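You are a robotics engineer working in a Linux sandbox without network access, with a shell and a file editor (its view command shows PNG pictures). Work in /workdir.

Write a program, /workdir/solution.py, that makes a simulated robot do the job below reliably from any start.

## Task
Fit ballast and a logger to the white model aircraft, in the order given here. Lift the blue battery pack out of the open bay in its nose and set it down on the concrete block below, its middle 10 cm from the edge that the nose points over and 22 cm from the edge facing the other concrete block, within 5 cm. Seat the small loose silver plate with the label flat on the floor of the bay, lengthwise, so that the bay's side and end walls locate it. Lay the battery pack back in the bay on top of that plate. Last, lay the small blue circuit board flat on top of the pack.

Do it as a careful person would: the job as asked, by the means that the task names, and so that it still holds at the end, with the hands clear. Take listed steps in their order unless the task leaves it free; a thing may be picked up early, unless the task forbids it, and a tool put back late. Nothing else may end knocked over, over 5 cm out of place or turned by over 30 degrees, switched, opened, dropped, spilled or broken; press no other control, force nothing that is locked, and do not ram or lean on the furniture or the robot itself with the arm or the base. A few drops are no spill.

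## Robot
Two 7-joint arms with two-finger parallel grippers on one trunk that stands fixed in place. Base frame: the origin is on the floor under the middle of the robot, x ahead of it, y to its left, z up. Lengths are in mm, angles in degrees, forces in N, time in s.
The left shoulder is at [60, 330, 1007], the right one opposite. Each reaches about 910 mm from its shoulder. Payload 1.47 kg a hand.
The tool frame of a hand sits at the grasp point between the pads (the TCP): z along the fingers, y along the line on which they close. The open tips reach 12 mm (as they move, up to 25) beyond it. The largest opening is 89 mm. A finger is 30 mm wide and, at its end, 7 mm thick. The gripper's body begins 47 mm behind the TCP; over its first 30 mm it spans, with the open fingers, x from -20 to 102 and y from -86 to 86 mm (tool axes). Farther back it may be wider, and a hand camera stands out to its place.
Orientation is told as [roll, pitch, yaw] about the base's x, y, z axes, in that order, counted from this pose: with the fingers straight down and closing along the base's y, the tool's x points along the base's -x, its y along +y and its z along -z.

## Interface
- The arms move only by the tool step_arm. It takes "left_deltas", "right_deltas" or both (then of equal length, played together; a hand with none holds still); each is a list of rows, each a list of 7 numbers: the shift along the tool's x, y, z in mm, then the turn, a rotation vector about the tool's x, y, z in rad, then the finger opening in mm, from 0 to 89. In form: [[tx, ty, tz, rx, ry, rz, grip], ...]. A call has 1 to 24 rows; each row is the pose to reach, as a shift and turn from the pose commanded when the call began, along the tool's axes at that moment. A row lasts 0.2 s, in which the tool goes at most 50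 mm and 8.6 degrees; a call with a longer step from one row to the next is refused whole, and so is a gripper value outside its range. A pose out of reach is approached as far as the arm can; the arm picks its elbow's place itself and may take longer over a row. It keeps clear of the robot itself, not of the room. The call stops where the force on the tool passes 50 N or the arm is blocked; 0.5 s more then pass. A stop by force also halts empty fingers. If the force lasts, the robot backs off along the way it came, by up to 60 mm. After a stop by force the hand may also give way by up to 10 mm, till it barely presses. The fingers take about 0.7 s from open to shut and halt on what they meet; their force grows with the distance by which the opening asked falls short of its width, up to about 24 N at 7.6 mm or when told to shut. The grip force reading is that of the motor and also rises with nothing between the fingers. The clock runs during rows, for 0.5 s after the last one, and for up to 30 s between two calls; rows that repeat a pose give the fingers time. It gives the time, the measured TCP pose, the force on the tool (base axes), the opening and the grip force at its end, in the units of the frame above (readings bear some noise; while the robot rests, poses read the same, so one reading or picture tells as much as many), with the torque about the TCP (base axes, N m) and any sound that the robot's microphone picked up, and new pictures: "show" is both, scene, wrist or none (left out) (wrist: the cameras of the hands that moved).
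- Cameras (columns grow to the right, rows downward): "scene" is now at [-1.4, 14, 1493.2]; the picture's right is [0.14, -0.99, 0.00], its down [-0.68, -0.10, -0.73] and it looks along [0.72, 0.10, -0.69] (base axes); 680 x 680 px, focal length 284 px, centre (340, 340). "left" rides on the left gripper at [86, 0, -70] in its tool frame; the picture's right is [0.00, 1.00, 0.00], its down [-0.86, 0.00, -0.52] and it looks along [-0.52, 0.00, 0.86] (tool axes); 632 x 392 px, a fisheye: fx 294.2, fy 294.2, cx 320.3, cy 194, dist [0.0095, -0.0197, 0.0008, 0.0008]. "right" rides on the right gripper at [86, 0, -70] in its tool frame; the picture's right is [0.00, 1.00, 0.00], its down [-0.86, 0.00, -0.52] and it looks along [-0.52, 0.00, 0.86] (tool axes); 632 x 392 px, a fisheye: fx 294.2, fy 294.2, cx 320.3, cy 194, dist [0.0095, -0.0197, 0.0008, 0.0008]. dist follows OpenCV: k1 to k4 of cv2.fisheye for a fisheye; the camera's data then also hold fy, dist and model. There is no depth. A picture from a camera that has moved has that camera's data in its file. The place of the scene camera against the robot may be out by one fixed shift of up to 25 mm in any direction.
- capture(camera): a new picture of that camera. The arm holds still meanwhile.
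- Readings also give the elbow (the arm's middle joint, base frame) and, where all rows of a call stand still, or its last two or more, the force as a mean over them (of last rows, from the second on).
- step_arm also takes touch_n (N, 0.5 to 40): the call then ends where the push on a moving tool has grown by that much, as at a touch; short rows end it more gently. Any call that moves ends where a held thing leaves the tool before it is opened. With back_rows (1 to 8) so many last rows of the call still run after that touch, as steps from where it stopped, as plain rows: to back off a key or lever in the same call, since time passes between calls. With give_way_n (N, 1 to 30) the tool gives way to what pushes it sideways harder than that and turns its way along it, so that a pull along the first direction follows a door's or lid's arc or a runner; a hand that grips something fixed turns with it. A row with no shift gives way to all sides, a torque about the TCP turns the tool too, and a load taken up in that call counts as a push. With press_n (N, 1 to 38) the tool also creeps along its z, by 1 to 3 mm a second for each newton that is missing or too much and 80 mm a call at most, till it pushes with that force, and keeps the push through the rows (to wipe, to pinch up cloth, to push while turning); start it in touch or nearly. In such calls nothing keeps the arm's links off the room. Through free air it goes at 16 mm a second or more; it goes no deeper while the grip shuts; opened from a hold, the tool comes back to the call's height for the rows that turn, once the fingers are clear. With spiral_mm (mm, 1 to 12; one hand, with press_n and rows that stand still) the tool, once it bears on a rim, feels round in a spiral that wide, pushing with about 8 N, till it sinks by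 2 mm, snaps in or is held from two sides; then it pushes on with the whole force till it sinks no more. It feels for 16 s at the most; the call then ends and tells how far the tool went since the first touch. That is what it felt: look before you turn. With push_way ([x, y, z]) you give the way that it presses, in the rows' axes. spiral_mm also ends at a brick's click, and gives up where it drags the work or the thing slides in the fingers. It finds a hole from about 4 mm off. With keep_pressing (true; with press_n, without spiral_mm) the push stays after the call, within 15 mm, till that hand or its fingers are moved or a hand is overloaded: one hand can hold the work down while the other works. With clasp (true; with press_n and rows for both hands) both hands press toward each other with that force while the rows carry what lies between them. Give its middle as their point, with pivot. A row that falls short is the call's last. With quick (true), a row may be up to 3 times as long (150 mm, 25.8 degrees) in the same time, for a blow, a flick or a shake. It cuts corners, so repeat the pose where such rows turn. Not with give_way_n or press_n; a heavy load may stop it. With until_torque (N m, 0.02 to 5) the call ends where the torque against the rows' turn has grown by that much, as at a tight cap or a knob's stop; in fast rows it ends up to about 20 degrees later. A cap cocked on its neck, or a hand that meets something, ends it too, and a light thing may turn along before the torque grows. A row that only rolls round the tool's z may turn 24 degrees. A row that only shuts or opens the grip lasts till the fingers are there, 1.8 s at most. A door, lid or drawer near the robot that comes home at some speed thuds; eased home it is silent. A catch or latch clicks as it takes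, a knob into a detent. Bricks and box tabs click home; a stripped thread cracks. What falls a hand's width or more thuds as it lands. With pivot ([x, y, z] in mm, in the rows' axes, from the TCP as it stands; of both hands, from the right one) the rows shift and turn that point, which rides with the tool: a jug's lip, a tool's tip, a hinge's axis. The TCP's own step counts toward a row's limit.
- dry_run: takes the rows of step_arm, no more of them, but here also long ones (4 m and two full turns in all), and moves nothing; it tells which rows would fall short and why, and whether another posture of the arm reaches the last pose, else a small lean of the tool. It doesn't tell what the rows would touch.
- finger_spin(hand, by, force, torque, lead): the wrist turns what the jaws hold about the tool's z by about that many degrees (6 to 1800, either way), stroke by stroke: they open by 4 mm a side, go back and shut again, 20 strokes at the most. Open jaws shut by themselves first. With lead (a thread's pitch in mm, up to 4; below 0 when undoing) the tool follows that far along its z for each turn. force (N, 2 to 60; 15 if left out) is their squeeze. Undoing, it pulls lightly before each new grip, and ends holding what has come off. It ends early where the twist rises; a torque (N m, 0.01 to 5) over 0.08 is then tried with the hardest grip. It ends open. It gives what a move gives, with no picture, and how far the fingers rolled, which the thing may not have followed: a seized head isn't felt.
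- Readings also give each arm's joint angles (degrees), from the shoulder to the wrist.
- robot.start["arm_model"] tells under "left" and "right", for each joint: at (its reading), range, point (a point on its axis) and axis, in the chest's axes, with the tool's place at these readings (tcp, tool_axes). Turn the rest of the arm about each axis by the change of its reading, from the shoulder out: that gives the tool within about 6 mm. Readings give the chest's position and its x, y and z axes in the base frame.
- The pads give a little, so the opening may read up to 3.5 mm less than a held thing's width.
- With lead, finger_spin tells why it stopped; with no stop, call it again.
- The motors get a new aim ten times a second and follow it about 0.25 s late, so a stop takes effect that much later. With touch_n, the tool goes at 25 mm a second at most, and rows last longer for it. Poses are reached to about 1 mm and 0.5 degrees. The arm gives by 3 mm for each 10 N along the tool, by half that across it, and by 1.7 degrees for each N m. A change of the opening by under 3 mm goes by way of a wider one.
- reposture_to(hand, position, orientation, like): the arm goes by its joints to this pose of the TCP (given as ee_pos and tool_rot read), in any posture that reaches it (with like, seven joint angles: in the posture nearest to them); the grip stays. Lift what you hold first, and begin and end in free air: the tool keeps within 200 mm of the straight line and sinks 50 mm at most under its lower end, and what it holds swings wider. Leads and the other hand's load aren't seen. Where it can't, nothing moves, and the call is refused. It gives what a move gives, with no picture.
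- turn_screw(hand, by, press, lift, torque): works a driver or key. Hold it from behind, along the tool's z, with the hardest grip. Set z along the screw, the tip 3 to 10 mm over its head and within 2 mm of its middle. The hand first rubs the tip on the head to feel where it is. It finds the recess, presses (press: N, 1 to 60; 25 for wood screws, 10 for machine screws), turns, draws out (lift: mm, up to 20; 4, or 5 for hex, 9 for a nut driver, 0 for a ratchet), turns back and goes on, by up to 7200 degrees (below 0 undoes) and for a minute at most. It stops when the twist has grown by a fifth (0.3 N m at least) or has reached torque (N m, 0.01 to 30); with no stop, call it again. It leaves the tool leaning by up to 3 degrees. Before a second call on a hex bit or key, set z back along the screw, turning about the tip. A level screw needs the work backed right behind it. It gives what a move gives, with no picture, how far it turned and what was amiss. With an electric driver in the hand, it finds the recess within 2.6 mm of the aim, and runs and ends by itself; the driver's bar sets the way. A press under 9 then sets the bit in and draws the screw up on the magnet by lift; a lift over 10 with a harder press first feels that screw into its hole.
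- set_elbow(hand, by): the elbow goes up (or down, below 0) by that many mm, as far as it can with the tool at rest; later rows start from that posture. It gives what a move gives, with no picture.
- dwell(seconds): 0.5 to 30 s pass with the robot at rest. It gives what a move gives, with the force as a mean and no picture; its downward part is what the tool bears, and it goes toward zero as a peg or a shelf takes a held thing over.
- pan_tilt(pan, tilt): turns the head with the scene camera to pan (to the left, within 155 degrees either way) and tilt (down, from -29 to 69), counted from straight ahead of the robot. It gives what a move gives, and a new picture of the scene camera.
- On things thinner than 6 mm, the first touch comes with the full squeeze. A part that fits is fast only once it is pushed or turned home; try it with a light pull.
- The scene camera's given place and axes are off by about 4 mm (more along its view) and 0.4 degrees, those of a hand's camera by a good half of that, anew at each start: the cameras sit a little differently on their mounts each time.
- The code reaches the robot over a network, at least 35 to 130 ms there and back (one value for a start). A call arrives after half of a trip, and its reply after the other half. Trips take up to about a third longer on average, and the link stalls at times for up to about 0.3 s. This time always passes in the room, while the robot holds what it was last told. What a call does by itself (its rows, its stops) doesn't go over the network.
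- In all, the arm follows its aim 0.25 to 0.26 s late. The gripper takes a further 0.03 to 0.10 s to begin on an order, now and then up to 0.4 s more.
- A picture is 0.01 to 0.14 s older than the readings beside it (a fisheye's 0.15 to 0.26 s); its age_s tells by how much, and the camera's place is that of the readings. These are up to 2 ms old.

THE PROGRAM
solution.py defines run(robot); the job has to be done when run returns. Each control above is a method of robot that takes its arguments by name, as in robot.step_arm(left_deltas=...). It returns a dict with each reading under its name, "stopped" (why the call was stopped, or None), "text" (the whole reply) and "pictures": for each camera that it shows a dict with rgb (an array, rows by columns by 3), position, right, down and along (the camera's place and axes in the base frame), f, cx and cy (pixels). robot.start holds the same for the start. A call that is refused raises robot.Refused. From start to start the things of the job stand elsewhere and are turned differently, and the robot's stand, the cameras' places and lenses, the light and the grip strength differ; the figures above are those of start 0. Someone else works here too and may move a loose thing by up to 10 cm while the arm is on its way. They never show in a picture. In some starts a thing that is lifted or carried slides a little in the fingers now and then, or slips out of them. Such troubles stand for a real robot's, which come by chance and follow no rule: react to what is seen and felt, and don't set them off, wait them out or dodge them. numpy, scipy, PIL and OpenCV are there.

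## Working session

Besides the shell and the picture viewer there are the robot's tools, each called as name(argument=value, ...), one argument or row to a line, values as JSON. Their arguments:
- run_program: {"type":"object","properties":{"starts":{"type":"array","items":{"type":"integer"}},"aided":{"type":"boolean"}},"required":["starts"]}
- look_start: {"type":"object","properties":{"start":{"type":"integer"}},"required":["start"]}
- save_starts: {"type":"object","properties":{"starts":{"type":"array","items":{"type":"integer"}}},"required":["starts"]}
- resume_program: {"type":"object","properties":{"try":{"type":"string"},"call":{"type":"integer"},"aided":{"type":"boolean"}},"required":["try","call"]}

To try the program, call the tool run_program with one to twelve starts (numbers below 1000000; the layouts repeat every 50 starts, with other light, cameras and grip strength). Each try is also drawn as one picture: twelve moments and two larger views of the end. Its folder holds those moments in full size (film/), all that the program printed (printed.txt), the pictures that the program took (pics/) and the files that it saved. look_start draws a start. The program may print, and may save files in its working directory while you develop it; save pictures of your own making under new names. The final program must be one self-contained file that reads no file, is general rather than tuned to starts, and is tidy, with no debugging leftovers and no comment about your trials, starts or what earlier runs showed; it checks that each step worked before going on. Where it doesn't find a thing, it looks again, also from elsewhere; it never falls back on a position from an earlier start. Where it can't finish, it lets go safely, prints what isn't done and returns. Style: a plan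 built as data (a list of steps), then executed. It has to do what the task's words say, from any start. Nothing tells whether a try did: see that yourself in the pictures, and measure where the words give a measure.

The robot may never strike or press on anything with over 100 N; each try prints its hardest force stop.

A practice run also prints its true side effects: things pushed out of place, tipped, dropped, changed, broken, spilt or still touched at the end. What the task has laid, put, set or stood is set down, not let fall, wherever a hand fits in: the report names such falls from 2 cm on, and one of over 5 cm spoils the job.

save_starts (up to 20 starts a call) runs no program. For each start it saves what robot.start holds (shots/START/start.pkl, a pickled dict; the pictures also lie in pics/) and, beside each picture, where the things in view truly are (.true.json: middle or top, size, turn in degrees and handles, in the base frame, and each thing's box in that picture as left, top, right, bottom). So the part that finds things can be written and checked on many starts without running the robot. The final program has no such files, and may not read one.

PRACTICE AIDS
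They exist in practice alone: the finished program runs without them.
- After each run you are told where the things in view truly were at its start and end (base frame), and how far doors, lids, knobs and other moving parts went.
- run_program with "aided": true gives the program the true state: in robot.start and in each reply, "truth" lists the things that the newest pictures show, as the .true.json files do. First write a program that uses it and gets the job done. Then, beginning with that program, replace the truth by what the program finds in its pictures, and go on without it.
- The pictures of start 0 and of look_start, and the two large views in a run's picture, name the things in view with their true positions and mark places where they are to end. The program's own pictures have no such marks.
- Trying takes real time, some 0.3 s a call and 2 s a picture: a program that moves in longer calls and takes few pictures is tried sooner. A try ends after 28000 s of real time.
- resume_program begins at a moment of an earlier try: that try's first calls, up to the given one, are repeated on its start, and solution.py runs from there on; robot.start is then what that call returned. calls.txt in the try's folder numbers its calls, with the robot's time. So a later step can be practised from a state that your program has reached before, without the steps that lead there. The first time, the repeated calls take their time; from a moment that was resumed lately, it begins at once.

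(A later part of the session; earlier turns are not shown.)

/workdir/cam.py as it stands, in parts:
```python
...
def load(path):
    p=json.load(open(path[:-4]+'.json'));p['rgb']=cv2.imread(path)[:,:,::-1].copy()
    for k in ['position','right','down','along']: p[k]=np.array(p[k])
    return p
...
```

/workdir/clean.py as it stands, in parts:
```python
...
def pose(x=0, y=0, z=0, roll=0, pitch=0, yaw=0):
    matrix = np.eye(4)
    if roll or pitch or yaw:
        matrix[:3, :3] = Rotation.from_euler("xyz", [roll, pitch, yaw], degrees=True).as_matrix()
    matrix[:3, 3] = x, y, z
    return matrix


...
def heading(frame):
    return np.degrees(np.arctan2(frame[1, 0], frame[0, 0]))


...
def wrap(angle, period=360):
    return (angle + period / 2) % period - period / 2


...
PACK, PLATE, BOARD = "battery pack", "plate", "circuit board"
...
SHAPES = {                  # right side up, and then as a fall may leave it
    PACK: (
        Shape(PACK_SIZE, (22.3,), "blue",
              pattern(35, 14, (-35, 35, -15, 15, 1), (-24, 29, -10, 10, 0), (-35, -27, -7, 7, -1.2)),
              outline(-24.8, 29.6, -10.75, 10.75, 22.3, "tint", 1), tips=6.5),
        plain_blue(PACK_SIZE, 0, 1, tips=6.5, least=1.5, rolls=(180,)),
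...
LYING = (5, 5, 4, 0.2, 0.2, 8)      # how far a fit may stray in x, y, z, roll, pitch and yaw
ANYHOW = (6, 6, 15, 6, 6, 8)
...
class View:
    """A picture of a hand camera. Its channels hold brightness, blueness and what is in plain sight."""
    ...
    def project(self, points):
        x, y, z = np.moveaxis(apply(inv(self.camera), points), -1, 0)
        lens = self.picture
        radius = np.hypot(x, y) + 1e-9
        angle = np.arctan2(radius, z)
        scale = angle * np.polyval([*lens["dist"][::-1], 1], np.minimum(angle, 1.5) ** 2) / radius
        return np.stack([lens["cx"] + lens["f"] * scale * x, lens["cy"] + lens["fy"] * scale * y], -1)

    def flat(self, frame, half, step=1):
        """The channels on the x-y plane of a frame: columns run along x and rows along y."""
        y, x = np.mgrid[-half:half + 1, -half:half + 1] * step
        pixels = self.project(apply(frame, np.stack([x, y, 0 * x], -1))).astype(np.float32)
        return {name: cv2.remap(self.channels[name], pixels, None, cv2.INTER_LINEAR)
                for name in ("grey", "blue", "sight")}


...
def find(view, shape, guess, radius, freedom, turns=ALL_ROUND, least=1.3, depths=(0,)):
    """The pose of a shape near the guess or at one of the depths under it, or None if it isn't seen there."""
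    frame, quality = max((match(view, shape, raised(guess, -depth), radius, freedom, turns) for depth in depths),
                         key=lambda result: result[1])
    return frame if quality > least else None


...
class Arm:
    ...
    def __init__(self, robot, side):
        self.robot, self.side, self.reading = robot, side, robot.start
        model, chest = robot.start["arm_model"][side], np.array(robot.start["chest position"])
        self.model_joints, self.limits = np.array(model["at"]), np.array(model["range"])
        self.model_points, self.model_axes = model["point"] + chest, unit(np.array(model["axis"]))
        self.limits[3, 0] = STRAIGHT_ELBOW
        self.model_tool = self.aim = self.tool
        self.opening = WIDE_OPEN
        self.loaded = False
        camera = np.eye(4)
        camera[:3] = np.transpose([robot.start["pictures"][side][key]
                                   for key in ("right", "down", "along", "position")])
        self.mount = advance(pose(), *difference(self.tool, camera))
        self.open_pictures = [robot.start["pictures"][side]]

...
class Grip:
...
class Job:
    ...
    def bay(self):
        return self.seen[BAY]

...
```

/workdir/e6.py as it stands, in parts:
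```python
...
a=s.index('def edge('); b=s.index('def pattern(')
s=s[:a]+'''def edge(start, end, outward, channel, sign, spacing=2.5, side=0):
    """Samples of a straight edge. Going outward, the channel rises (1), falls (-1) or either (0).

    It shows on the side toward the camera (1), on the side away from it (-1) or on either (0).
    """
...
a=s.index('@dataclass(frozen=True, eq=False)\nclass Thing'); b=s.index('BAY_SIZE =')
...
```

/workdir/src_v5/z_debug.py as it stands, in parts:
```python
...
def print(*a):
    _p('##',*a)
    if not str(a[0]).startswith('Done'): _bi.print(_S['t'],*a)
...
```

run_program(
  starts=[40,41,42,43,44,45,46,47,48,49],
)

```text
start 40: the program ran to its end; ended at 213 s after 109 calls; force stops 0; side effects: none; picture: runs/037_start40/film.png
truly, at the start (base frame, mm): battery pack middle [699.0, 109.0, 1005.0], turned -124.0 degrees; concrete block top top [643.0, 21.0, 550.0], turned -135.0 degrees; shim middle [585.0, 9.0, 552.0], turned -28.0 degrees; aircraft battery bay top [699.0, 109.0, 994.0], turned -124.0 degrees; circuit board middle [610.0, -83.0, 554.0], turned -62.0 degrees; aircraft propeller middle [580.0, 198.0, 976.0], turned to -0.0 degrees (shut 0.0, open 360.0)
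truly, at the end (base frame, mm): battery pack middle [697.0, 109.0, 1009.0], turned -125.0 degrees; concrete block top top [643.0, 21.0, 550.0], turned -135.0 degrees; aircraft battery bay top [699.0, 109.0, 994.0], turned -124.0 degrees; circuit board middle [695.0, 111.0, 1025.0], turned -35.0 degrees; aircraft propeller middle [580.0, 198.0, 976.0], turned to -0.0 degrees (shut 0.0, open 360.0); right wing middle [669.0, -360.0, 979.0], turned to 0.0 degrees (shut -5.0, open 5.0)
truly, parts that move: aircraft propeller turns from 0 (shut) to 360 (open) degrees: -0 at the start, -0 to -0 on the way, -0 at the end; model aircraft slides from -6 (shut) to 6 (open) mm: -0 at the start, -0.2 to -0 on the way, -0.1 at the end; right wing turns from -5 (shut) to 5 (open) degrees: 0 at the start, 0 to 0 on the way, 0 at the end; blue cooling blower speed dial turns from 0 (shut) to 100 (open) degrees: 0 at the start, 0 to 0 on the way, 0 at the end
Done: bring the arms into their working postures
Done: find the aircraft's bay
Done: find the concrete block
Done: see what lies on the block
Done: set the battery pack down on the block
Done: seat the plate on the floor of the bay
Done: lay the battery pack on the plate
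Done: lay the circuit board on the pack
Done: get the hand clear

start 41: the program ran to its end; ended at 211 s after 112 calls; force stops 0; side effects: none; picture: runs/037_start41/film.png
truly, at the start (base frame, mm): battery pack middle [663.0, 145.0, 1005.0], turned -124.0 degrees; concrete block top top [608.0, 57.0, 550.0], turned -135.0 degrees; shim middle [588.0, -55.0, 552.0], turned -16.0 degrees; aircraft battery bay top [663.0, 145.0, 994.0], turned -124.0 degrees; circuit board middle [629.0, 3.0, 554.0], turned -137.0 degrees; aircraft propeller middle [544.0, 234.0, 976.0], turned to -0.0 degrees (shut 0.0, open 360.0)
truly, at the end (base frame, mm): battery pack middle [663.0, 145.0, 1009.0], turned -125.0 degrees; concrete block top top [608.0, 57.0, 550.0], turned -135.0 degrees; aircraft battery bay top [663.0, 145.0, 994.0], turned -124.0 degrees; circuit board middle [662.0, 146.0, 1025.0], turned 145.0 degrees; aircraft propeller middle [544.0, 234.0, 976.0], turned to -0.0 degrees (shut 0.0, open 360.0); right wing middle [634.0, -325.0, 979.0], turned to 0.0 degrees (shut -5.0, open 5.0); right aileron middle [525.0, -622.0, 966.0], turned to -0.1 degrees (shut -20.0, open 20.0)
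truly, parts that move: aircraft propeller turns from 0 (shut) to 360 (open) degrees: -0 at the start, -0 to -0 on the way, -0 at the end; right aileron turns from -20 (shut) to 20 (open) degrees: -0 at the start, -0.1 to -0 on the way, -0.1 at the end; model aircraft slides from -6 (shut) to 6 (open) mm: -0 at the start, -0.2 to -0 on the way, -0.1 at the end; right wing turns from -5 (shut) to 5 (open) degrees: 0 at the start, 0 to 0 on the way, 0 at the end; blue cooling blower speed dial turns from 0 (shut) to 100 (open) degrees: 0 at the start, 0 to 0 on the way, 0 at the end
Done: bring the arms into their working postures
Done: find the aircraft's bay
Done: find the concrete block
Done: see what lies on the block
Done: set the battery pack down on the block
Done: seat the plate on the floor of the bay
Done: lay the battery pack on the plate
Done: lay the circuit board on the pack
Done: get the hand clear

start 42: the program ran to its end; ended at 628 s after 303 calls; force stops 0; side effects: none; picture: runs/037_start42/film.png
truly, at the start (base frame, mm): battery pack middle [628.0, 180.0, 1005.0], turned -124.0 degrees; concrete block top top [573.0, 92.0, 550.0], turned -135.0 degrees; shim middle [513.0, 125.0, 552.0], turned -55.0 degrees; aircraft battery bay top [628.0, 180.0, 994.0], turned -124.0 degrees; circuit board middle [535.0, -24.0, 554.0], turned 51.0 degrees; aircraft propeller middle [509.0, 269.0, 976.0], turned to -0.0 degrees (shut 0.0, open 360.0)
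truly, at the end (base frame, mm): battery pack middle [628.0, 180.0, 1009.0], turned 56.0 degrees; concrete block top top [573.0, 92.0, 550.0], turned -135.0 degrees; aircraft battery bay top [628.0, 180.0, 994.0], turned -124.0 degrees; circuit board middle [628.0, 181.0, 1025.0], turned -35.0 degrees; aircraft propeller middle [509.0, 269.0, 976.0], turned to -0.0 degrees (shut 0.0, open 360.0); right aileron middle [490.0, -586.0, 966.0], turned to -0.1 degrees (shut -20.0, open 20.0); right wing middle [599.0, -289.0, 979.0], turned to 0.0 degrees (shut -5.0, open 5.0)
truly, parts that move: aircraft propeller turns from 0 (shut) to 360 (open) degrees: -0 at the start, -0 to -0 on the way, -0 at the end; right aileron turns from -20 (shut) to 20 (open) degrees: -0 at the start, -0.1 to -0 on the way, -0.1 at the end; model aircraft slides from -6 (shut) to 6 (open) mm: -0 at the start, -0.2 to -0 on the way, -0.1 at the end; right wing turns from -5 (shut) to 5 (open) degrees: 0 at the start, 0 to 0 on the way, 0 at the end; blue cooling blower speed dial turns from 0 (shut) to 100 (open) degrees: 0 at the start, 0 to 0 on the way, 0 at the end; rod clamp jaw slides from 0 (shut) to 5 (open) mm: -0 at the start, -0 to -0 on the way, -0 at the end
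Done: bring the arms into their working postures
Done: find the aircraft's bay
Done: find the concrete block
Done: see what lies on the block
Setback: the load slipped out of the fingers
Setback: the battery pack is no longer where it was
Setback: the battery pack is no longer where it was
Setback: the battery pack is no longer where it was
Setback: the load slipped out of the fingers
Setback: the load slipped out of the fingers
Done: set the battery pack down on the block
Setback: the load slipped out of the fingers
Setback: the load slipped out of the fingers
Done: seat the plate on the floor of the bay
Setback: the load slipped out of the fingers
Setback: the load slipped out of the fingers
Done: lay the battery pack on the plate
Setback: the load slipped out of the fingers
Setback: the circuit board stood on its edge
Setback: the load slipped out of the fingers
Done: lay the circuit board on the pack
Done: get the hand clear

start 43: the program ran to its end; ended at 305 s after 153 calls; force stops 0; side effects: logger board was dropped, not set down; picture: runs/037_start43/film.png
truly, at the start (base frame, mm): battery pack middle [593.0, 74.0, 1005.0], turned -124.0 degrees; concrete block top top [537.0, -14.0, 550.0], turned -135.0 degrees; shim middle [486.0, -37.0, 552.0], turned -56.0 degrees; aircraft battery bay top [593.0, 74.0, 994.0], turned -124.0 degrees; circuit board middle [515.0, -122.0, 554.0], turned 48.0 degrees; aircraft propeller middle [474.0, 163.0, 976.0], turned to -0.0 degrees (shut 0.0, open 360.0)
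truly, at the end (base frame, mm): battery pack middle [593.0, 74.0, 1009.0], turned -124.0 degrees; concrete block top top [537.0, -14.0, 550.0], turned -135.0 degrees; aircraft battery bay top [593.0, 74.0, 994.0], turned -124.0 degrees; circuit board middle [592.0, 71.0, 1025.0], turned 146.0 degrees; aircraft propeller middle [474.0, 163.0, 976.0], turned to -0.0 degrees (shut 0.0, open 360.0); right wing middle [563.0, -395.0, 979.0], turned to 0.0 degrees (shut -5.0, open 5.0)
truly, parts that move: aircraft propeller turns from 0 (shut) to 360 (open) degrees: -0 at the start, -0 to -0 on the way, -0 at the end; right wing turns from -5 (shut) to 5 (open) degrees: 0 at the start, 0 to 0 on the way, 0 at the end; model aircraft slides from -6 (shut) to 6 (open) mm: -0 at the start, -0.3 to -0 on the way, -0.1 at the end; blue cooling blower speed dial turns from 0 (shut) to 100 (open) degrees: 0 at the start, 0 to 0 on the way, 0 at the end
Done: bring the arms into their working postures
Done: find the aircraft's bay
Done: find the concrete block
Done: see what lies on the block
Done: set the battery pack down on the block
Setback: the load slipped out of the fingers
Setback: the load slipped out of the fingers
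Setback: the load slipped out of the fingers
Setback: stopped in row 2 (left hand): the held thing left the tool; the commanded pose is now the measured one
Setback: the load slipped out of the fingers
Done: seat the plate on the floor of the bay
Done: lay the battery pack on the plate
Setback: the load slipped out of the fingers
Done: lay the circuit board on the pack
Done: get the hand clear

start 44: the program ran to its end; ended at 232 s after 122 calls; force stops 0; side effects: none; picture: runs/037_start44/film.png
truly, at the start (base frame, mm): battery pack middle [663.0, 74.0, 1005.0], turned -124.0 degrees; concrete block top top [608.0, -14.0, 550.0], turned -135.0 degrees; shim middle [523.0, -80.0, 552.0], turned -78.0 degrees; aircraft battery bay top [663.0, 74.0, 994.0], turned -124.0 degrees; circuit board middle [599.0, -64.0, 554.0], turned -123.0 degrees; aircraft propeller middle [544.0, 163.0, 976.0], turned to -0.0 degrees (shut 0.0, open 360.0)
truly, at the end (base frame, mm): battery pack middle [663.0, 74.0, 1009.0], turned -124.0 degrees; concrete block top top [608.0, -14.0, 550.0], turned -135.0 degrees; aircraft battery bay top [663.0, 74.0, 994.0], turned -124.0 degrees; circuit board middle [659.0, 75.0, 1025.0], turned 146.0 degrees; aircraft propeller middle [544.0, 163.0, 976.0], turned to -0.0 degrees (shut 0.0, open 360.0); right wing middle [634.0, -395.0, 979.0], turned to 0.0 degrees (shut -5.0, open 5.0)
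truly, parts that move: aircraft propeller turns from 0 (shut) to 360 (open) degrees: -0 at the start, -0 to -0 on the way, -0 at the end; model aircraft slides from -6 (shut) to 6 (open) mm: -0 at the start, -0.2 to -0 on the way, -0.1 at the end; right wing turns from -5 (shut) to 5 (open) degrees: 0 at the start, 0 to 0 on the way, 0 at the end; blue cooling blower speed dial turns from 0 (shut) to 100 (open) degrees: 0 at the start, 0 to 0 on the way, 0 at the end
Done: bring the arms into their working postures
Done: find the aircraft's bay
Done: find the concrete block
Done: see what lies on the block
Done: set the battery pack down on the block
Setback: the fingers missed
Done: seat the plate on the floor of the bay
Done: lay the battery pack on the plate
Done: lay the circuit board on the pack
Done: get the hand clear

start 45: the program ran to its end; ended at 259 s after 131 calls; force stops 0; side effects: none; picture: runs/037_start45/film.png
truly, at the start (base frame, mm): battery pack middle [699.0, 109.0, 1005.0], turned -124.0 degrees; concrete block top top [643.0, 21.0, 550.0], turned -135.0 degrees; shim middle [542.0, -25.0, 552.0], turned 153.0 degrees; aircraft battery bay top [699.0, 109.0, 994.0], turned -124.0 degrees; circuit board middle [621.0, -38.0, 554.0], turned -109.0 degrees; aircraft propeller middle [580.0, 198.0, 976.0], turned to -0.0 degrees (shut 0.0, open 360.0)
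truly, at the end (base frame, mm): battery pack middle [699.0, 110.0, 1009.0], turned -124.0 degrees; concrete block top top [643.0, 21.0, 550.0], turned -135.0 degrees; aircraft battery bay top [699.0, 109.0, 994.0], turned -124.0 degrees; circuit board middle [698.0, 108.0, 1025.0], turned -34.0 degrees; aircraft propeller middle [580.0, 198.0, 976.0], turned to -0.0 degrees (shut 0.0, open 360.0); right wing middle [669.0, -360.0, 979.0], turned to 0.0 degrees (shut -5.0, open 5.0)
truly, parts that move: aircraft propeller turns from 0 (shut) to 360 (open) degrees: -0 at the start, -0 to -0 on the way, -0 at the end; model aircraft slides from -6 (shut) to 6 (open) mm: -0 at the start, -0.1 to -0 on the way, -0.1 at the end; right wing turns from -5 (shut) to 5 (open) degrees: 0 at the start, 0 to 0 on the way, 0 at the end; blue cooling blower speed dial turns from 0 (shut) to 100 (open) degrees: 0 at the start, 0 to 0 on the way, 0 at the end
Done: bring the arms into their working postures
Done: find the aircraft's bay
Done: find the concrete block
Done: see what lies on the block
Done: set the battery pack down on the block
Setback: the fingers missed
Setback: the load slipped out of the fingers
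Done: seat the plate on the floor of the bay
Done: lay the battery pack on the plate
Done: lay the circuit board on the pack
Done: get the hand clear

start 46: the program ran to its end; ended at 216 s after 112 calls; force stops 0; side effects: none; picture: runs/037_start46/film.png
truly, at the start (base frame, mm): battery pack middle [593.0, 145.0, 1005.0], turned -124.0 degrees; concrete block top top [537.0, 57.0, 550.0], turned -135.0 degrees; shim middle [457.0, 68.0, 552.0], turned 79.0 degrees; aircraft battery bay top [593.0, 145.0, 994.0], turned -124.0 degrees; circuit board middle [499.0, 5.0, 554.0], turned 113.0 degrees; aircraft propeller middle [474.0, 234.0, 976.0], turned to -0.0 degrees (shut 0.0, open 360.0); right wing middle [563.0, -325.0, 979.0], turned to 0.0 degrees (shut -5.0, open 5.0)
truly, at the end (base frame, mm): battery pack middle [591.0, 145.0, 1009.0], turned -124.0 degrees; concrete block top top [537.0, 57.0, 550.0], turned -135.0 degrees; aircraft battery bay top [593.0, 145.0, 994.0], turned -124.0 degrees; circuit board middle [590.0, 144.0, 1025.0], turned 146.0 degrees; aircraft propeller middle [474.0, 234.0, 976.0], turned to -0.0 degrees (shut 0.0, open 360.0); right aileron middle [455.0, -622.0, 966.0], turned to -0.1 degrees (shut -20.0, open 20.0); right wing middle [563.0, -325.0, 979.0], turned to 0.0 degrees (shut -5.0, open 5.0)
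truly, parts that move: aircraft propeller turns from 0 (shut) to 360 (open) degrees: -0 at the start, -0 to -0 on the way, -0 at the end; right wing turns from -5 (shut) to 5 (open) degrees: 0 at the start, 0 to 0 on the way, 0 at the end; right aileron turns from -20 (shut) to 20 (open) degrees: -0 at the start, -0.1 to -0 on the way, -0.1 at the end; model aircraft slides from -6 (shut) to 6 (open) mm: -0 at the start, -0.2 to -0 on the way, -0.1 at the end; blue cooling blower speed dial turns from 0 (shut) to 100 (open) degrees: 0 at the start, 0 to 0 on the way, 0 at the end
Done: bring the arms into their working postures
Done: find the aircraft's bay
Done: find the concrete block
Done: see what lies on the block
Done: set the battery pack down on the block
Done: seat the plate on the floor of the bay
Done: lay the battery pack on the plate
Done: lay the circuit board on the pack
Done: get the hand clear

start 47: the program ran to its end; ended at 218 s after 111 calls; force stops 0; side effects: none; picture: runs/037_start47/film.png
truly, at the start (base frame, mm): battery pack middle [663.0, 74.0, 1005.0], turned -124.0 degrees; concrete block top top [608.0, -14.0, 550.0], turned -135.0 degrees; shim middle [553.0, 2.0, 552.0], turned 41.0 degrees; aircraft battery bay top [663.0, 74.0, 994.0], turned -124.0 degrees; circuit board middle [607.0, -80.0, 554.0], turned -122.0 degrees; aircraft propeller middle [544.0, 163.0, 976.0], turned to -0.0 degrees (shut 0.0, open 360.0)
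truly, at the end (base frame, mm): battery pack middle [662.0, 74.0, 1009.0], turned -124.0 degrees; concrete block top top [608.0, -14.0, 550.0], turned -135.0 degrees; aircraft battery bay top [663.0, 74.0, 994.0], turned -124.0 degrees; circuit board middle [661.0, 75.0, 1025.0], turned -34.0 degrees; aircraft propeller middle [544.0, 163.0, 976.0], turned to -0.0 degrees (shut 0.0, open 360.0); right wing middle [634.0, -395.0, 979.0], turned to 0.0 degrees (shut -5.0, open 5.0)
truly, parts that move: aircraft propeller turns from 0 (shut) to 360 (open) degrees: -0 at the start, -0 to -0 on the way, -0 at the end; model aircraft slides from -6 (shut) to 6 (open) mm: -0 at the start, -0.2 to -0 on the way, -0.1 at the end; right wing turns from -5 (shut) to 5 (open) degrees: 0 at the start, 0 to 0 on the way, 0 at the end; blue cooling blower speed dial turns from 0 (shut) to 100 (open) degrees: 0 at the start, 0 to 0 on the way, 0 at the end
Done: bring the arms into their working postures
Done: find the aircraft's bay
Done: find the concrete block
Done: see what lies on the block
Done: set the battery pack down on the block
Done: seat the plate on the floor of the bay
Done: lay the battery pack on the plate
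Done: lay the circuit board on the pack
Done: get the hand clear

start 48: the program ran to its end; ended at 203 s after 111 calls; force stops 0; side effects: none; picture: runs/037_start48/film.png
truly, at the start (base frame, mm): battery pack middle [663.0, 74.0, 1005.0], turned -124.0 degrees; concrete block top top [608.0, -14.0, 550.0], turned -135.0 degrees; shim middle [540.0, -81.0, 552.0], turned 114.0 degrees; aircraft battery bay top [663.0, 74.0, 994.0], turned -124.0 degrees; circuit board middle [498.0, -27.0, 554.0], turned 128.0 degrees; aircraft propeller middle [544.0, 163.0, 976.0], turned to -0.0 degrees (shut 0.0, open 360.0)
truly, at the end (base frame, mm): battery pack middle [662.0, 73.0, 1009.0], turned -124.0 degrees; concrete block top top [608.0, -14.0, 550.0], turned -135.0 degrees; aircraft battery bay top [663.0, 74.0, 994.0], turned -124.0 degrees; circuit board middle [662.0, 73.0, 1025.0], turned 146.0 degrees; aircraft propeller middle [544.0, 163.0, 976.0], turned to -0.0 degrees (shut 0.0, open 360.0); right wing middle [634.0, -395.0, 979.0], turned to 0.0 degrees (shut -5.0, open 5.0)
truly, parts that move: aircraft propeller turns from 0 (shut) to 360 (open) degrees: -0 at the start, -0 to -0 on the way, -0 at the end; model aircraft slides from -6 (shut) to 6 (open) mm: -0 at the start, -0.2 to -0 on the way, -0.1 at the end; right wing turns from -5 (shut) to 5 (open) degrees: 0 at the start, 0 to 0 on the way, 0 at the end; blue cooling blower speed dial turns from 0 (shut) to 100 (open) degrees: 0 at the start, 0 to 0 on the way, 0 at the end
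Done: bring the arms into their working postures
Done: find the aircraft's bay
Done: find the concrete block
Done: see what lies on the block
Done: set the battery pack down on the block
Done: seat the plate on the floor of the bay
Done: lay the battery pack on the plate
Done: lay the circuit board on the pack
Done: get the hand clear

start 49: the program ran to its end; ended at 208 s after 111 calls; force stops 0; side effects: none; picture: runs/037_start49/film.png
truly, at the start (base frame, mm): battery pack middle [628.0, 180.0, 1005.0], turned -124.0 degrees; concrete block top top [573.0, 92.0, 550.0], turned -135.0 degrees; shim middle [483.0, 42.0, 552.0], turned -109.0 degrees; aircraft battery bay top [628.0, 180.0, 994.0], turned -124.0 degrees; circuit board middle [543.0, 28.0, 554.0], turned -142.0 degrees; aircraft propeller middle [509.0, 269.0, 976.0], turned to -0.0 degrees (shut 0.0, open 360.0); right wing middle [599.0, -289.0, 979.0], turned to 0.0 degrees (shut -5.0, open 5.0)
truly, at the end (base frame, mm): battery pack middle [627.0, 181.0, 1009.0], turned -124.0 degrees; concrete block top top [573.0, 92.0, 550.0], turned -135.0 degrees; aircraft battery bay top [628.0, 180.0, 994.0], turned -124.0 degrees; circuit board middle [625.0, 184.0, 1025.0], turned 146.0 degrees; aircraft propeller middle [509.0, 269.0, 976.0], turned to -0.0 degrees (shut 0.0, open 360.0); right aileron middle [490.0, -587.0, 966.0], turned to -0.1 degrees (shut -20.0, open 20.0); right wing middle [599.0, -289.0, 979.0], turned to 0.0 degrees (shut -5.0, open 5.0)
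truly, parts that move: aircraft propeller turns from 0 (shut) to 360 (open) degrees: -0 at the start, -0 to -0 on the way, -0 at the end; right wing turns from -5 (shut) to 5 (open) degrees: 0 at the start, 0 to 0 on the way, 0 at the end; right aileron turns from -20 (shut) to 20 (open) degrees: -0 at the start, -0.1 to -0 on the way, -0.1 at the end; model aircraft slides from -6 (shut) to 6 (open) mm: -0 at the start, -0.2 to -0 on the way, -0.1 at the end; blue cooling blower speed dial turns from 0 (shut) to 100 (open) degrees: 0 at the start, 0 to 0 on the way, 0 at the end
Done: bring the arms into their working postures
Done: find the aircraft's bay
Done: find the concrete block
Done: see what lies on the block
Done: set the battery pack down on the block
Done: seat the plate on the floor of the bay
Done: lay the battery pack on the plate
Done: lay the circuit board on the pack
Done: get the hand clear
```

```bash
cd /workdir && cp solution.py final_v1.py && tail -32 runs/037_start43/calls.txt | cut -c1-220; ls runs/037_start43/pics | tail -16; cat runs/037_start43/printed.txt | tail -5
```

```text
122 236.6 s step_arm
123 237.6 s step_arm
124 242.1 s step_arm
125 243.1 s set_elbow
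126 244.0 s step_arm
127 248.3 s step_arm
128 249.3 s step_arm
129 251.0 s step_arm
130 254.1 s step_arm
131 254.8 s step_arm
132 256.1 s step_arm
133 257.8 s step_arm
134 263.1 s step_arm
135 267.1 s step_arm
136 268.0 s step_arm
137 274.0 s step_arm
138 274.9 s step_arm
139 276.6 s step_arm
140 280.0 s step_arm
141 280.7 s step_arm
142 282.4 s step_arm
143 284.1 s step_arm
144 286.1 s step_arm
145 291.5 s step_arm
146 292.5 s step_arm
147 293.5 s step_arm
148 296.2 s step_arm
149 297.5 s step_arm
150 298.4 s step_arm
151 301.6 s step_arm
152 302.5 s step_arm
153 304.7 s step_arm
147_left.json
147_left.png
153_left.json
153_left.png
157_left.json
157_left.png
159_left.json
159_left.png
168_left.json
168_left.png
171_left.json
171_left.png
180_left.json
180_left.png
186_left.json
186_left.png
Done: seat the plate on the floor of the bay
Done: lay the battery pack on the plate
Setback: the load slipped out of the fingers
Done: lay the circuit board on the pack
Done: get the hand clear
```

View /workdir/runs/037_start43/film.png

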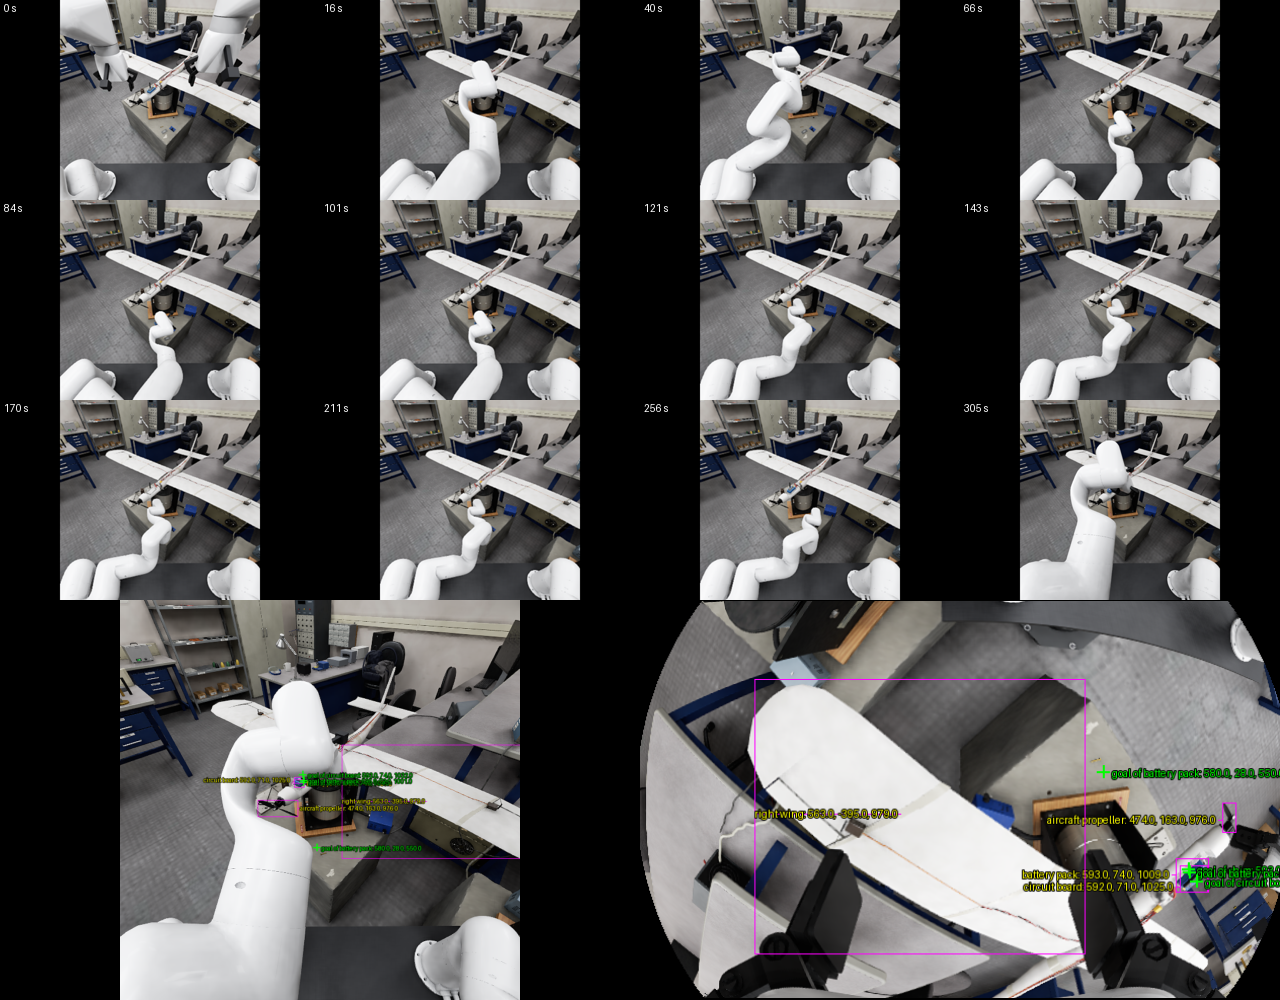

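```bash
cd /workdir && cat > solution.py <<'E'
def run(robot):
    s=robot.start
    print({k:v for k,v in s.items() if k.startswith('left_') and 'joint' not in k and 'elbow' not in k or k in('time','stopped')},[l for l in s['text'].split('\n') if 'heard' in l])
    robot.capture(camera='left')
E
python3 - <<'E'
import cv2,glob,numpy as np
f=sorted(glob.glob('runs/037_start43/pics/*_left.png'))[-6:]
im=[cv2.imread(x) for x in f]
for i,x in zip(im,f): cv2.putText(i,x[-12:],(5,15),0,.5,(0,0,255))
cv2.imwrite('v/a.png',np.vstack([np.hstack(im[:2]),np.hstack(im[2:4]),np.hstack(im[4:])]))
E
```

```text
(no output)
```

resume_program(
  try="037_start43",
  call=134,
)

```text
start 43: the program ran to its end; ended at 263 s after 1 calls; force stops 0; side effects: logger board was dropped, not set down; picture: runs/038_start43/film.png
truly, at the start (base frame, mm): battery pack middle [593.0, 74.0, 1005.0], turned -124.0 degrees; concrete block top top [537.0, -14.0, 550.0], turned -135.0 degrees; shim middle [486.0, -37.0, 552.0], turned -56.0 degrees; aircraft battery bay top [593.0, 74.0, 994.0], turned -124.0 degrees; circuit board middle [515.0, -122.0, 554.0], turned 48.0 degrees; aircraft propeller middle [474.0, 163.0, 976.0], turned to -0.0 degrees (shut 0.0, open 360.0)
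truly, at the end (base frame, mm): battery pack middle [593.0, 74.0, 1009.0], turned -124.0 degrees; concrete block top top [537.0, -14.0, 550.0], turned -135.0 degrees; shim middle [595.0, 72.0, 996.0], turned -34.0 degrees; aircraft battery bay top [593.0, 74.0, 994.0], turned -124.0 degrees; circuit board middle [580.0, 71.0, 554.0], turned 5.0 degrees; aircraft propeller middle [474.0, 163.0, 976.0], turned to -0.0 degrees (shut 0.0, open 360.0); model aircraft middle [852.0, -104.0, 983.0], slid to -0.1 (shut -6.0, open 6.0); right wing middle [563.0, -395.0, 979.0], turned to 0.0 degrees (shut -5.0, open 5.0)
truly, parts that move: aircraft propeller turns from 0 (shut) to 360 (open) degrees: -0 at the start, -0 to -0 on the way, -0 at the end; right wing turns from -5 (shut) to 5 (open) degrees: 0 at the start, 0 to 0 on the way, 0 at the end; model aircraft slides from -6 (shut) to 6 (open) mm: -0 at the start, -0.3 to -0 on the way, -0.1 at the end; blue cooling blower speed dial turns from 0 (shut) to 100 (open) degrees: 0 at the start, 0 to 0 on the way, 0 at the end
{'stopped': 'stopped in row 24 (left hand): the held thing left the tool; the commanded pose is now the measured one', 'time': 263.1, 'left_ee_pos': [580.8, 47.6, 1061.6], 'left_tool_rot': [0.0, 5.9, 146.4], 'left_contact_force': [2.3, 3.2, -0.6], 'left_ft_torque': [-0.32, 0.14, 0.0], 'left_grip_width': 0.1, 'left_grip_force': 17.1} ['heard: thud']
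```

resume_program(
  try="037_start43",
  call=133,
)

```text
start 43: the program ran to its end; ended at 258 s after 1 calls; force stops 0; side effects: logger board is still touched; picture: runs/039_start43/film.png
truly, at the start (base frame, mm): battery pack middle [593.0, 74.0, 1005.0], turned -124.0 degrees; concrete block top top [537.0, -14.0, 550.0], turned -135.0 degrees; shim middle [486.0, -37.0, 552.0], turned -56.0 degrees; aircraft battery bay top [593.0, 74.0, 994.0], turned -124.0 degrees; circuit board middle [515.0, -122.0, 554.0], turned 48.0 degrees; aircraft propeller middle [474.0, 163.0, 976.0], turned to -0.0 degrees (shut 0.0, open 360.0)
truly, at the end (base frame, mm): battery pack middle [593.0, 74.0, 1009.0], turned -124.0 degrees; concrete block top top [537.0, -14.0, 550.0], turned -135.0 degrees; aircraft battery bay top [593.0, 74.0, 994.0], turned -124.0 degrees; circuit board middle [516.0, -121.0, 596.0], turned 49.0 degrees; size five bolt middle [538.0, -12.0, 553.0], turned -70.0 degrees; blue cooling blower speed dial middle [657.0, -351.0, 585.0], turned to 0.0 degrees (shut 0.0, open 100.0); blue blower air hose middle [775.0, -225.0, 610.0]; blue cooling blower middle [726.0, -341.0, 589.0], turned -111.0 degrees; right wing middle [563.0, -395.0, 979.0], turned to 0.0 degrees (shut -5.0, open 5.0)
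truly, parts that move: aircraft propeller turns from 0 (shut) to 360 (open) degrees: -0 at the start, -0 to -0 on the way, -0 at the end; right wing turns from -5 (shut) to 5 (open) degrees: 0 at the start, 0 to 0 on the way, 0 at the end; model aircraft slides from -6 (shut) to 6 (open) mm: -0 at the start, -0.3 to -0 on the way, -0.1 at the end; blue cooling blower speed dial turns from 0 (shut) to 100 (open) degrees: 0 at the start, 0 to 0 on the way, 0 at the end
{'stopped': None, 'time': 257.8, 'left_ee_pos': [515.2, -121.2, 615.6], 'left_tool_rot': [-0.2, 0.4, -131.6], 'left_contact_force': [0.6, -0.5, 0.5], 'left_ft_torque': [0.02, -0.01, 0.03], 'left_grip_width': 40.1, 'left_grip_force': 22.4} []
```

View /workdir/v/a.png

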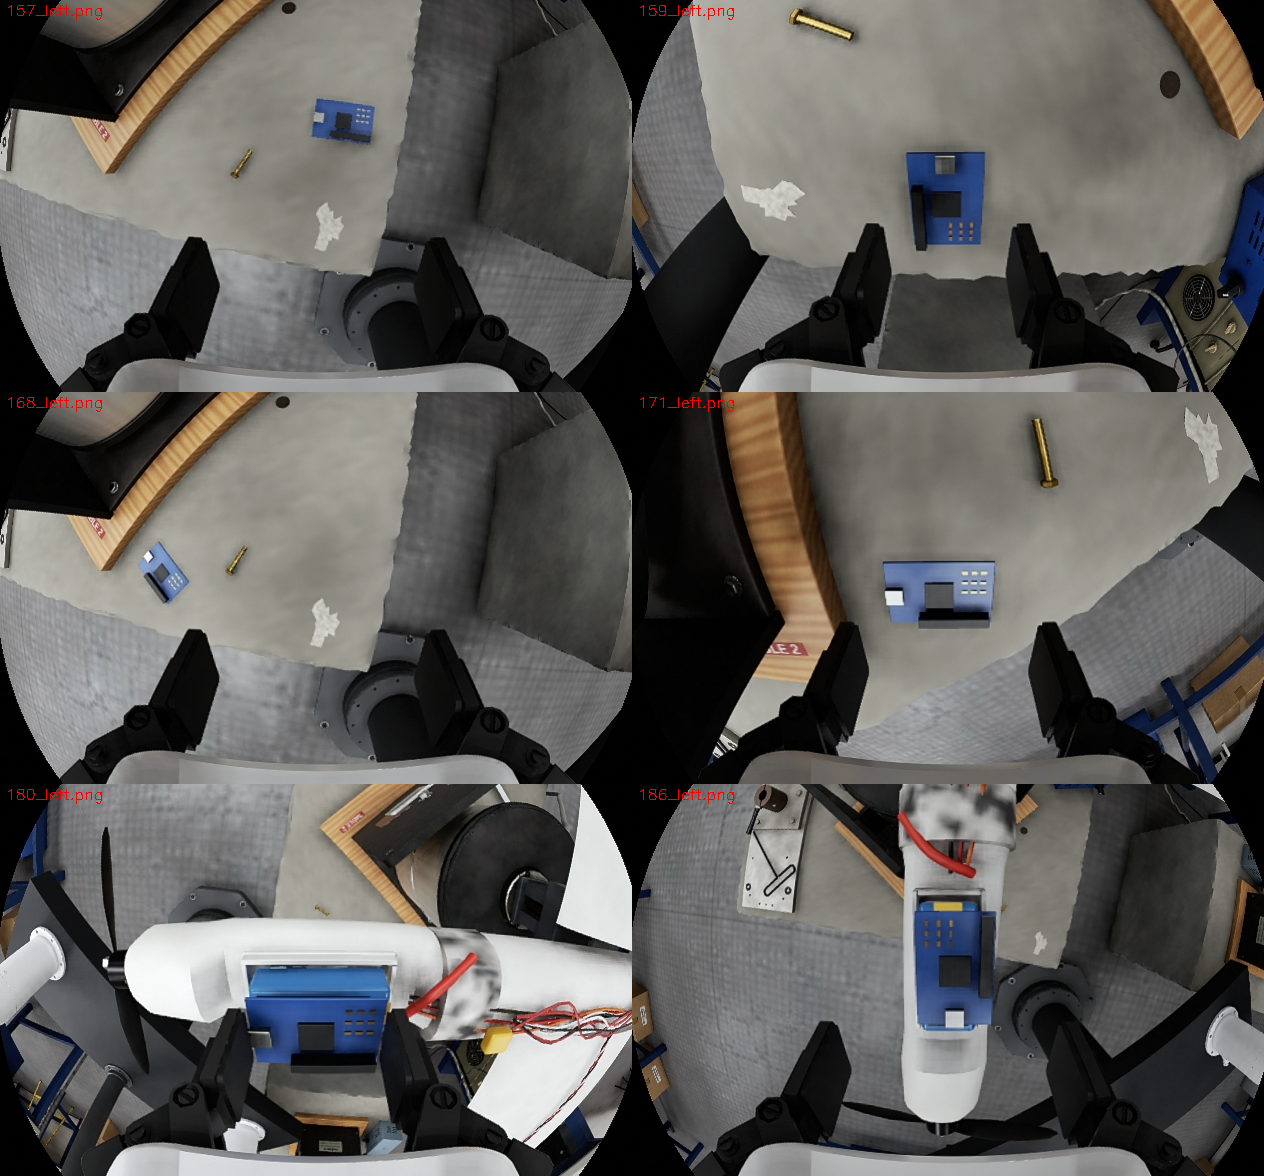

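```bash
cd /workdir && cp final_v1.py solution.py && cat > st.py <<'E'
import glob,re,collections,sys
N=collections.Counter();L=collections.defaultdict(list)
for f in sorted(glob.glob('runs/*/log.txt')):
    if f.split('/')[1][:3] not in sys.argv[1:]: continue
    kind=None;last=None;grip=None
    for l in open(f):
        if 'Grip(' in l: grip=l
        m=re.search(r'find hover\d+ v \d+ (battery pack|plate|circuit board)(#\d)? \[',l)
        if m: th=m.group(1)
        if 'feel pick_up' in l:
            tips=float(re.search(r'tips=(-?[\d.]+)',grip).group(1)); turn=int(re.search(r'turn=(\d+)',grip).group(1))
            kind=(th,'tip' if th!='battery pack' and tips>-3.5 else 'deep','across' if turn%180==0 else 'along');N[kind]+=1;t0=float(l[:6])
        if '   . ' in l: last=l
        if 'fingers missed' in l: N[kind]-=1
        if 'load slipped' in l:
            z=eval(re.search(r'\[.*?\]',last).group(0))[2]; L[kind].append((int(z),round(float(l[:6])-t0)))
for k in sorted(N): print(k,N[k],len(L[k]),'high',sum(z>660 for z,_ in L[k]),[x for x in L[k] if x[0]>660 or k[0]!='plate'])
E
python3 st.py 017 020 021 022 023 024 027 032 035 036
```

```text
('battery pack', 'deep', 'across') 277 37 high 12 [(644, 5), (1059, 5), (614, 5), (940, 6), (613, 6), (615, 4), (610, 12), (741, 8), (613, 48), (1058, 11), (896, 9), (615, 5), (1061, 5), (1024, 8), (613, 6), (616, 6), (614, 4), (1059, 4), (615, 3), (616, 5), (613, 6), (1060, 10), (613, 8), (614, 3), (613, 10), (612, 5), (615, 4), (1050, 9), (1060, 4), (1063, 4), (611, 10), (615, 4), (618, 5), (616, 6), (615, 5), (616, 3), (615, 4)]
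('circuit board', 'tip', 'across') 117 12 high 10 [(1004, 8), (729, 6), (1007, 7), (852, 9), (643, 6), (723, 7), (1057, 9), (985, 9), (1060, 9), (1028, 7), (1027, 7), (640, 6)]
('circuit board', 'tip', 'along') 9 0 high 0 []
('plate', 'deep', 'across') 4 2 high 0 []
('plate', 'deep', 'along') 130 11 high 1 [(675, 6)]
('plate', 'tip', 'across') 124 34 high 0 []
('plate', 'tip', 'along') 35 5 high 0 []
```

```bash
cd /workdir && cat > st2.py <<'E'
import glob,re,collections,sys
for f in sorted(glob.glob('runs/*/log.txt')):
    if f.split('/')[1][:3] not in sys.argv[1:]: continue
    out=[];prev=None;last=None
    for l in open(f):
        if 'Grip(' in l: grip=l
        m=re.search(r'find hover\d+ v \d+ (battery pack|plate|circuit board)(#\d)? \[',l)
        if m: th=m.group(1)
        if 'feel pick_up' in l:
            tips=float(re.search(r'tips=(-?[\d.]+)',grip).group(1)); lean=re.search(r'lean=(\d+)',grip).group(1)
            out.append({'b':'B','p':'p' if tips>-3.5 else 'P','c':'c'+lean}[th[0]]);t0=float(l[:6])
        if '   . ' in l: prev,last=last,l
        if 'fingers missed' in l: out.pop()
        if 'load slipped' in l:
            z=eval(re.search(r'\[.*?\]',last).group(0))[2]; out[-1]+=f'({float(l[:6])-t0:.1f}'+(f',z{int(z)},F'+re.search(r'w [\d.]+ ([\d.]+)',prev).group(1) if th[0]=='c' else '')+')'
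    if any('(' in o for o in out): print(f.split('/')[1][4:].replace('start',''),*out)
E
python3 st2.py 017 020 021 022 023 024 027 032 035 036
```

```text
38 B p P B(5.4) B c0
55 B p P(5.7) p
58 B p(3.6) p P(4.2) P p B c0
68 B p(3.5) p P B c0
71 B(4.7) B p(3.6) p(3.6) p(6.3) p P B(4.9) B c0
73 B(5.9)
100 B p(6.3) P P B(6.5) B(3.7) B c0(8.1,z1004,F27.8) c0
102 B(12.5) B p P B c0
76 B p P B c0(5.9,z729,F23.3) c0(7.1,z1007,F23.4) c10
78 B(7.7) B(48.5) B p(3.6) p P B(11.0)
83 B p P B(8.8) B(4.9) B B c0
109 B(4.9) B p(8.2) P B(8.5) B c0(8.9,z852,F27.5) c0
153 B p P p(8.7) P B c0
160 B p(3.9) p(5.9) p p P B(5.6) B c15
164 B p(6.1) p(6.5) p(4.3) p(6.9) P B(5.8) B B(4.4) B B c10
181 B p(7.8) P p P B c0
153 B p P(6.4) p p P(6.0) p P B c0
181 B(4.1) B p(3.5) p P B(3.4) B c0
200 B p(3.9) p P B(5.4) B c0(6.2,z643,F28.2) c0
209 B p P B(5.8) B c0
211 B p P(4.5) P B(9.9) B c0
216 B(8.4) B p(3.6) p P B(3.4) B c0(6.6,z723,F27.4) c0
222 B(10.4) B(4.9) B p P B c0(9.0,z1057,F27.7)
224 B p(4.7) p P B c0
226 B p P(4.9) P B c0
227 B p(8.4) P P B(4.4) B c0(8.7,z985,F27.9) c0
229 B p(5.9) p(4.5) p P(6.3) p P(4.9) P(4.3) P B c0
232 B p P B(9.1) B c0
222 B p(7.7) p P B c0
239 B(4.5) B p P B c0
251 B(4.5) B p P B c15
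258 B(9.5) B
262 B p(4.6) p P B(4.4) B(4.9) B c10
300 B p(4.0) p(13.2) P B(5.5) B B c0(9.0,z1060,F27.7) c10
301 B p(9.6) P B c0(7.2,z1028,F27.8) c0(7.4,z1027,F27.2) c0(6.0,z640,F27.4) c0
305 B p(5.9) p P B c0
307 B p(3.4) p(4.5) p P B c0
308 B p(3.9) p P B c0
310 B p(5.5) p P B c15
318 B p P(6.2) p P B B c0
320 B p(5.1) p(9.7) p P B c10
323 B P(6.0) p(7.7) p P B(5.3) B(3.4) B c0
325 B p(5.9) p P B c15
328 B p(4.7) p(6.2) P(3.8) p P B c0
330 B p P(5.8) p P B(4.1) B c0
```

```bash
cd /workdir && cat runs/037_start43/pics/186_left.json | head -c 700; echo; cat > t22.py <<'E'
import glob,json,cv2,numpy as np
from clean import *
bays={40:(699,109),41:(663,145),42:(628,180),43:(593,74),44:(663,74),45:(699,109),46:(593,145),47:(663,74),48:(663,74),49:(628,180)}
cols=[]
for s,b in bays.items():
    goal=pose(b[0]-13,b[1]-46,550,yaw=146); bay=pose(*b,994,yaw=146); park=[];plate=None
    for f in sorted(glob.glob(f'runs/037_start{s}/pics/*_left.png'))[1:]:
        j=json.load(open(f[:-3]+'json')); j=j.get('camera',j) if isinstance(j.get('camera'),dict) else j
        p=dict(j,rgb=cv2.imread(f)[...,::-1]); p.setdefault('f',j.get('fx'))
        cam=np.eye(4); cam[:3]=np.transpose([j[k] for k in('right','down','along','position')]); v=View(p,cam)
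        def crop():
            u=v.project(bay[:3,3]+(0,0,10)).astype(int); im=cv2.copyMakeBorder(cv2.imread(f),150,150,150,150,0)
            c=im[u[1]+50:u[1]+250,u[0]+90:u[0]+210].copy(); cv2.putText(c,str(s),(2,14),0,.5,(0,0,255),2); return c
        if cam[2,3]<950:
            if plate is None:
                r=find(v,SHAPES[PACK][0],goal,70,ANYHOW)
                if r is not None and abs(r[2,3]-550)<9: park.append(round(norm((r-goal)[:2,3])))
        else:
            r=find(v,SHAPES[PLATE][0],bay,15,LYING,least=1.4)
            if r is not None: plate=(np.round((inv(bay)@r)[:3,3],1).tolist(),round(wrap(heading(r)-146,180),1),crop())
            last=crop()
    print(s,'parked off goal',park,'plate',plate and plate[:2]); cols.append(np.vstack([plate[2],last]))
cv2.imwrite('v/a.png',cv2.resize(np.hstack(cols),None,fx=1.3,fy=1.3))
E
python3 t22.py; cmp solution.py runs/037_start40/solution.py && echo same
```

```text
{"position": [624.6, 51.3, 1159.5], "right": [-0.5582, -0.8297, -0.0034], "down": [-0.7964, 0.5348, 0.2825], "along": [-0.2326, 0.1604, -0.9593], "f": 294.2, "cx": 320.3, "cy": 194.0, "fy": 294.2, "dist": [0.0095, -0.0197, 0.0008, 0.0008], "model": "fisheye", "age_s": 0.184}
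40 parked off goal [] plate ([3.1, 1.1, 0.6], np.float64(-1.1))
41 parked off goal [] plate ([5.7, 2.0, 8.7], np.float64(-0.4))
sameTraceback (most recent call last):
  File "/workdir/t22.py", line 21, in <module>
    last=crop()
  File "/workdir/t22.py", line 13, in crop
    c=im[u[1]+50:u[1]+250,u[0]+90:u[0]+210].copy(); cv2.putText(c,str(s),(2,14),0,.5,(0,0,255),2); return c
                                                    ~~~~~~~~~~~^^^^^^^^^^^^^^^^^^^^^^^^^^^^^^^^^^
cv2.error: OpenCV(4.12.0) :-1: error: (-5:Bad argument) in function 'putText'
> Overload resolution failed:
>  - Layout of the output array img is incompatible with cv::Mat
>  - Expected Ptr<cv::UMat> for argument 'img'
```

View /workdir/v/a.png

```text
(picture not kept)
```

```bash
cd /workdir && cat > t22.py <<'E'
import glob,json,cv2,numpy as np
from clean import *
bays={40:(699,109),41:(663,145),42:(628,180),43:(593,74),44:(663,74),45:(699,109),46:(593,145),47:(663,74),48:(663,74),49:(628,180)}
cols=[]
for s,b in bays.items():
    goal=pose(b[0]-13,b[1]-46,550,yaw=146); bay=pose(*b,994,yaw=146); park=[];plate=None
    for f in sorted(glob.glob(f'runs/037_start{s}/pics/*_left.png'))[1:]:
        j=json.load(open(f[:-3]+'json')); p=dict(j,rgb=cv2.imread(f)[...,::-1].copy())
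        cam=np.eye(4); cam[:3]=np.transpose([j[k] for k in('right','down','along','position')]); v=View(p,cam)
        def crop():
            u=v.project(bay[:3,3]+(0,0,10)).astype(int); im=cv2.copyMakeBorder(cv2.imread(f),150,150,150,150,0)
            c=im[u[1]+60:u[1]+240,u[0]+95:u[0]+205].copy(); cv2.putText(c,str(s),(2,14),0,.5,(0,0,255),2); return c
        if cam[2,3]<950:
            if plate is None:
                r=find(v,SHAPES[PACK][0],goal,70,ANYHOW)
                if r is not None and abs(r[2,3]-550)<12: park.append(round(norm((r-goal)[:2,3])))
        elif norm((inv(bay)@cam)[:3,3]-(-38,0,166))<20:
            last=crop()
            if v.flat(bay,15)['blue'].max()<0.2:
                r=find(v,SHAPES[PLATE][0],bay,15,LYING,least=1.4)
                if r is not None: plate=(np.round((inv(bay)@r)[:3,3],1).tolist(),round(float(wrap(heading(r)-146,180)),1),last)
    print(s,'parked off goal',park,'plate',plate and plate[:2]); cols.append(np.vstack([plate[2],last]))
cv2.imwrite('v/b.png',cv2.resize(np.hstack(cols),None,fx=1.45,fy=1.45,interpolation=cv2.INTER_CUBIC))
E
python3 t22.py
```

```text
40 parked off goal [12, 4, 4, 4, 6, 4, 5] plate ([3.1, 1.1, 0.6], -1.1)
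41 parked off goal [6, 6, 10, 6, 6, 6] plate ([1.2, -1.1, -0.6], 0.9)
42 parked off goal [65, 65, 64, 65, 34, 32, 30, 33, 31, 31, 33, 29, 33, 30, 33, 30] plate ([4.9, -2.1, -2.5], -1.7)
43 parked off goal [7, 7, 7, 7, 6, 6, 7] plate ([-2.6, -1.4, -7.4], 0.5)
44 parked off goal [13, 7, 7, 12, 8, 7, 7] plate ([3.5, 2.1, -0.3], 0.0)
45 parked off goal [15, 8, 8, 8, 8, 7, 7, 9] plate ([-1.6, -1.3, -4.4], 0.2)
46 parked off goal [16, 9, 10, 6, 9, 10, 8] plate ([3.2, 0.2, -1.3], 1.1)
47 parked off goal [7, 7, 6, 7] plate ([1.6, 1.3, -3.1], 2.0)
48 parked off goal [13, 12, 13, 18, 11, 13] plate ([1.5, -2.6, 1.0], -0.5)
49 parked off goal [1, 1, 2, 1, 1, 2] plate ([-1.0, 3.5, 1.5], -1.6)
```

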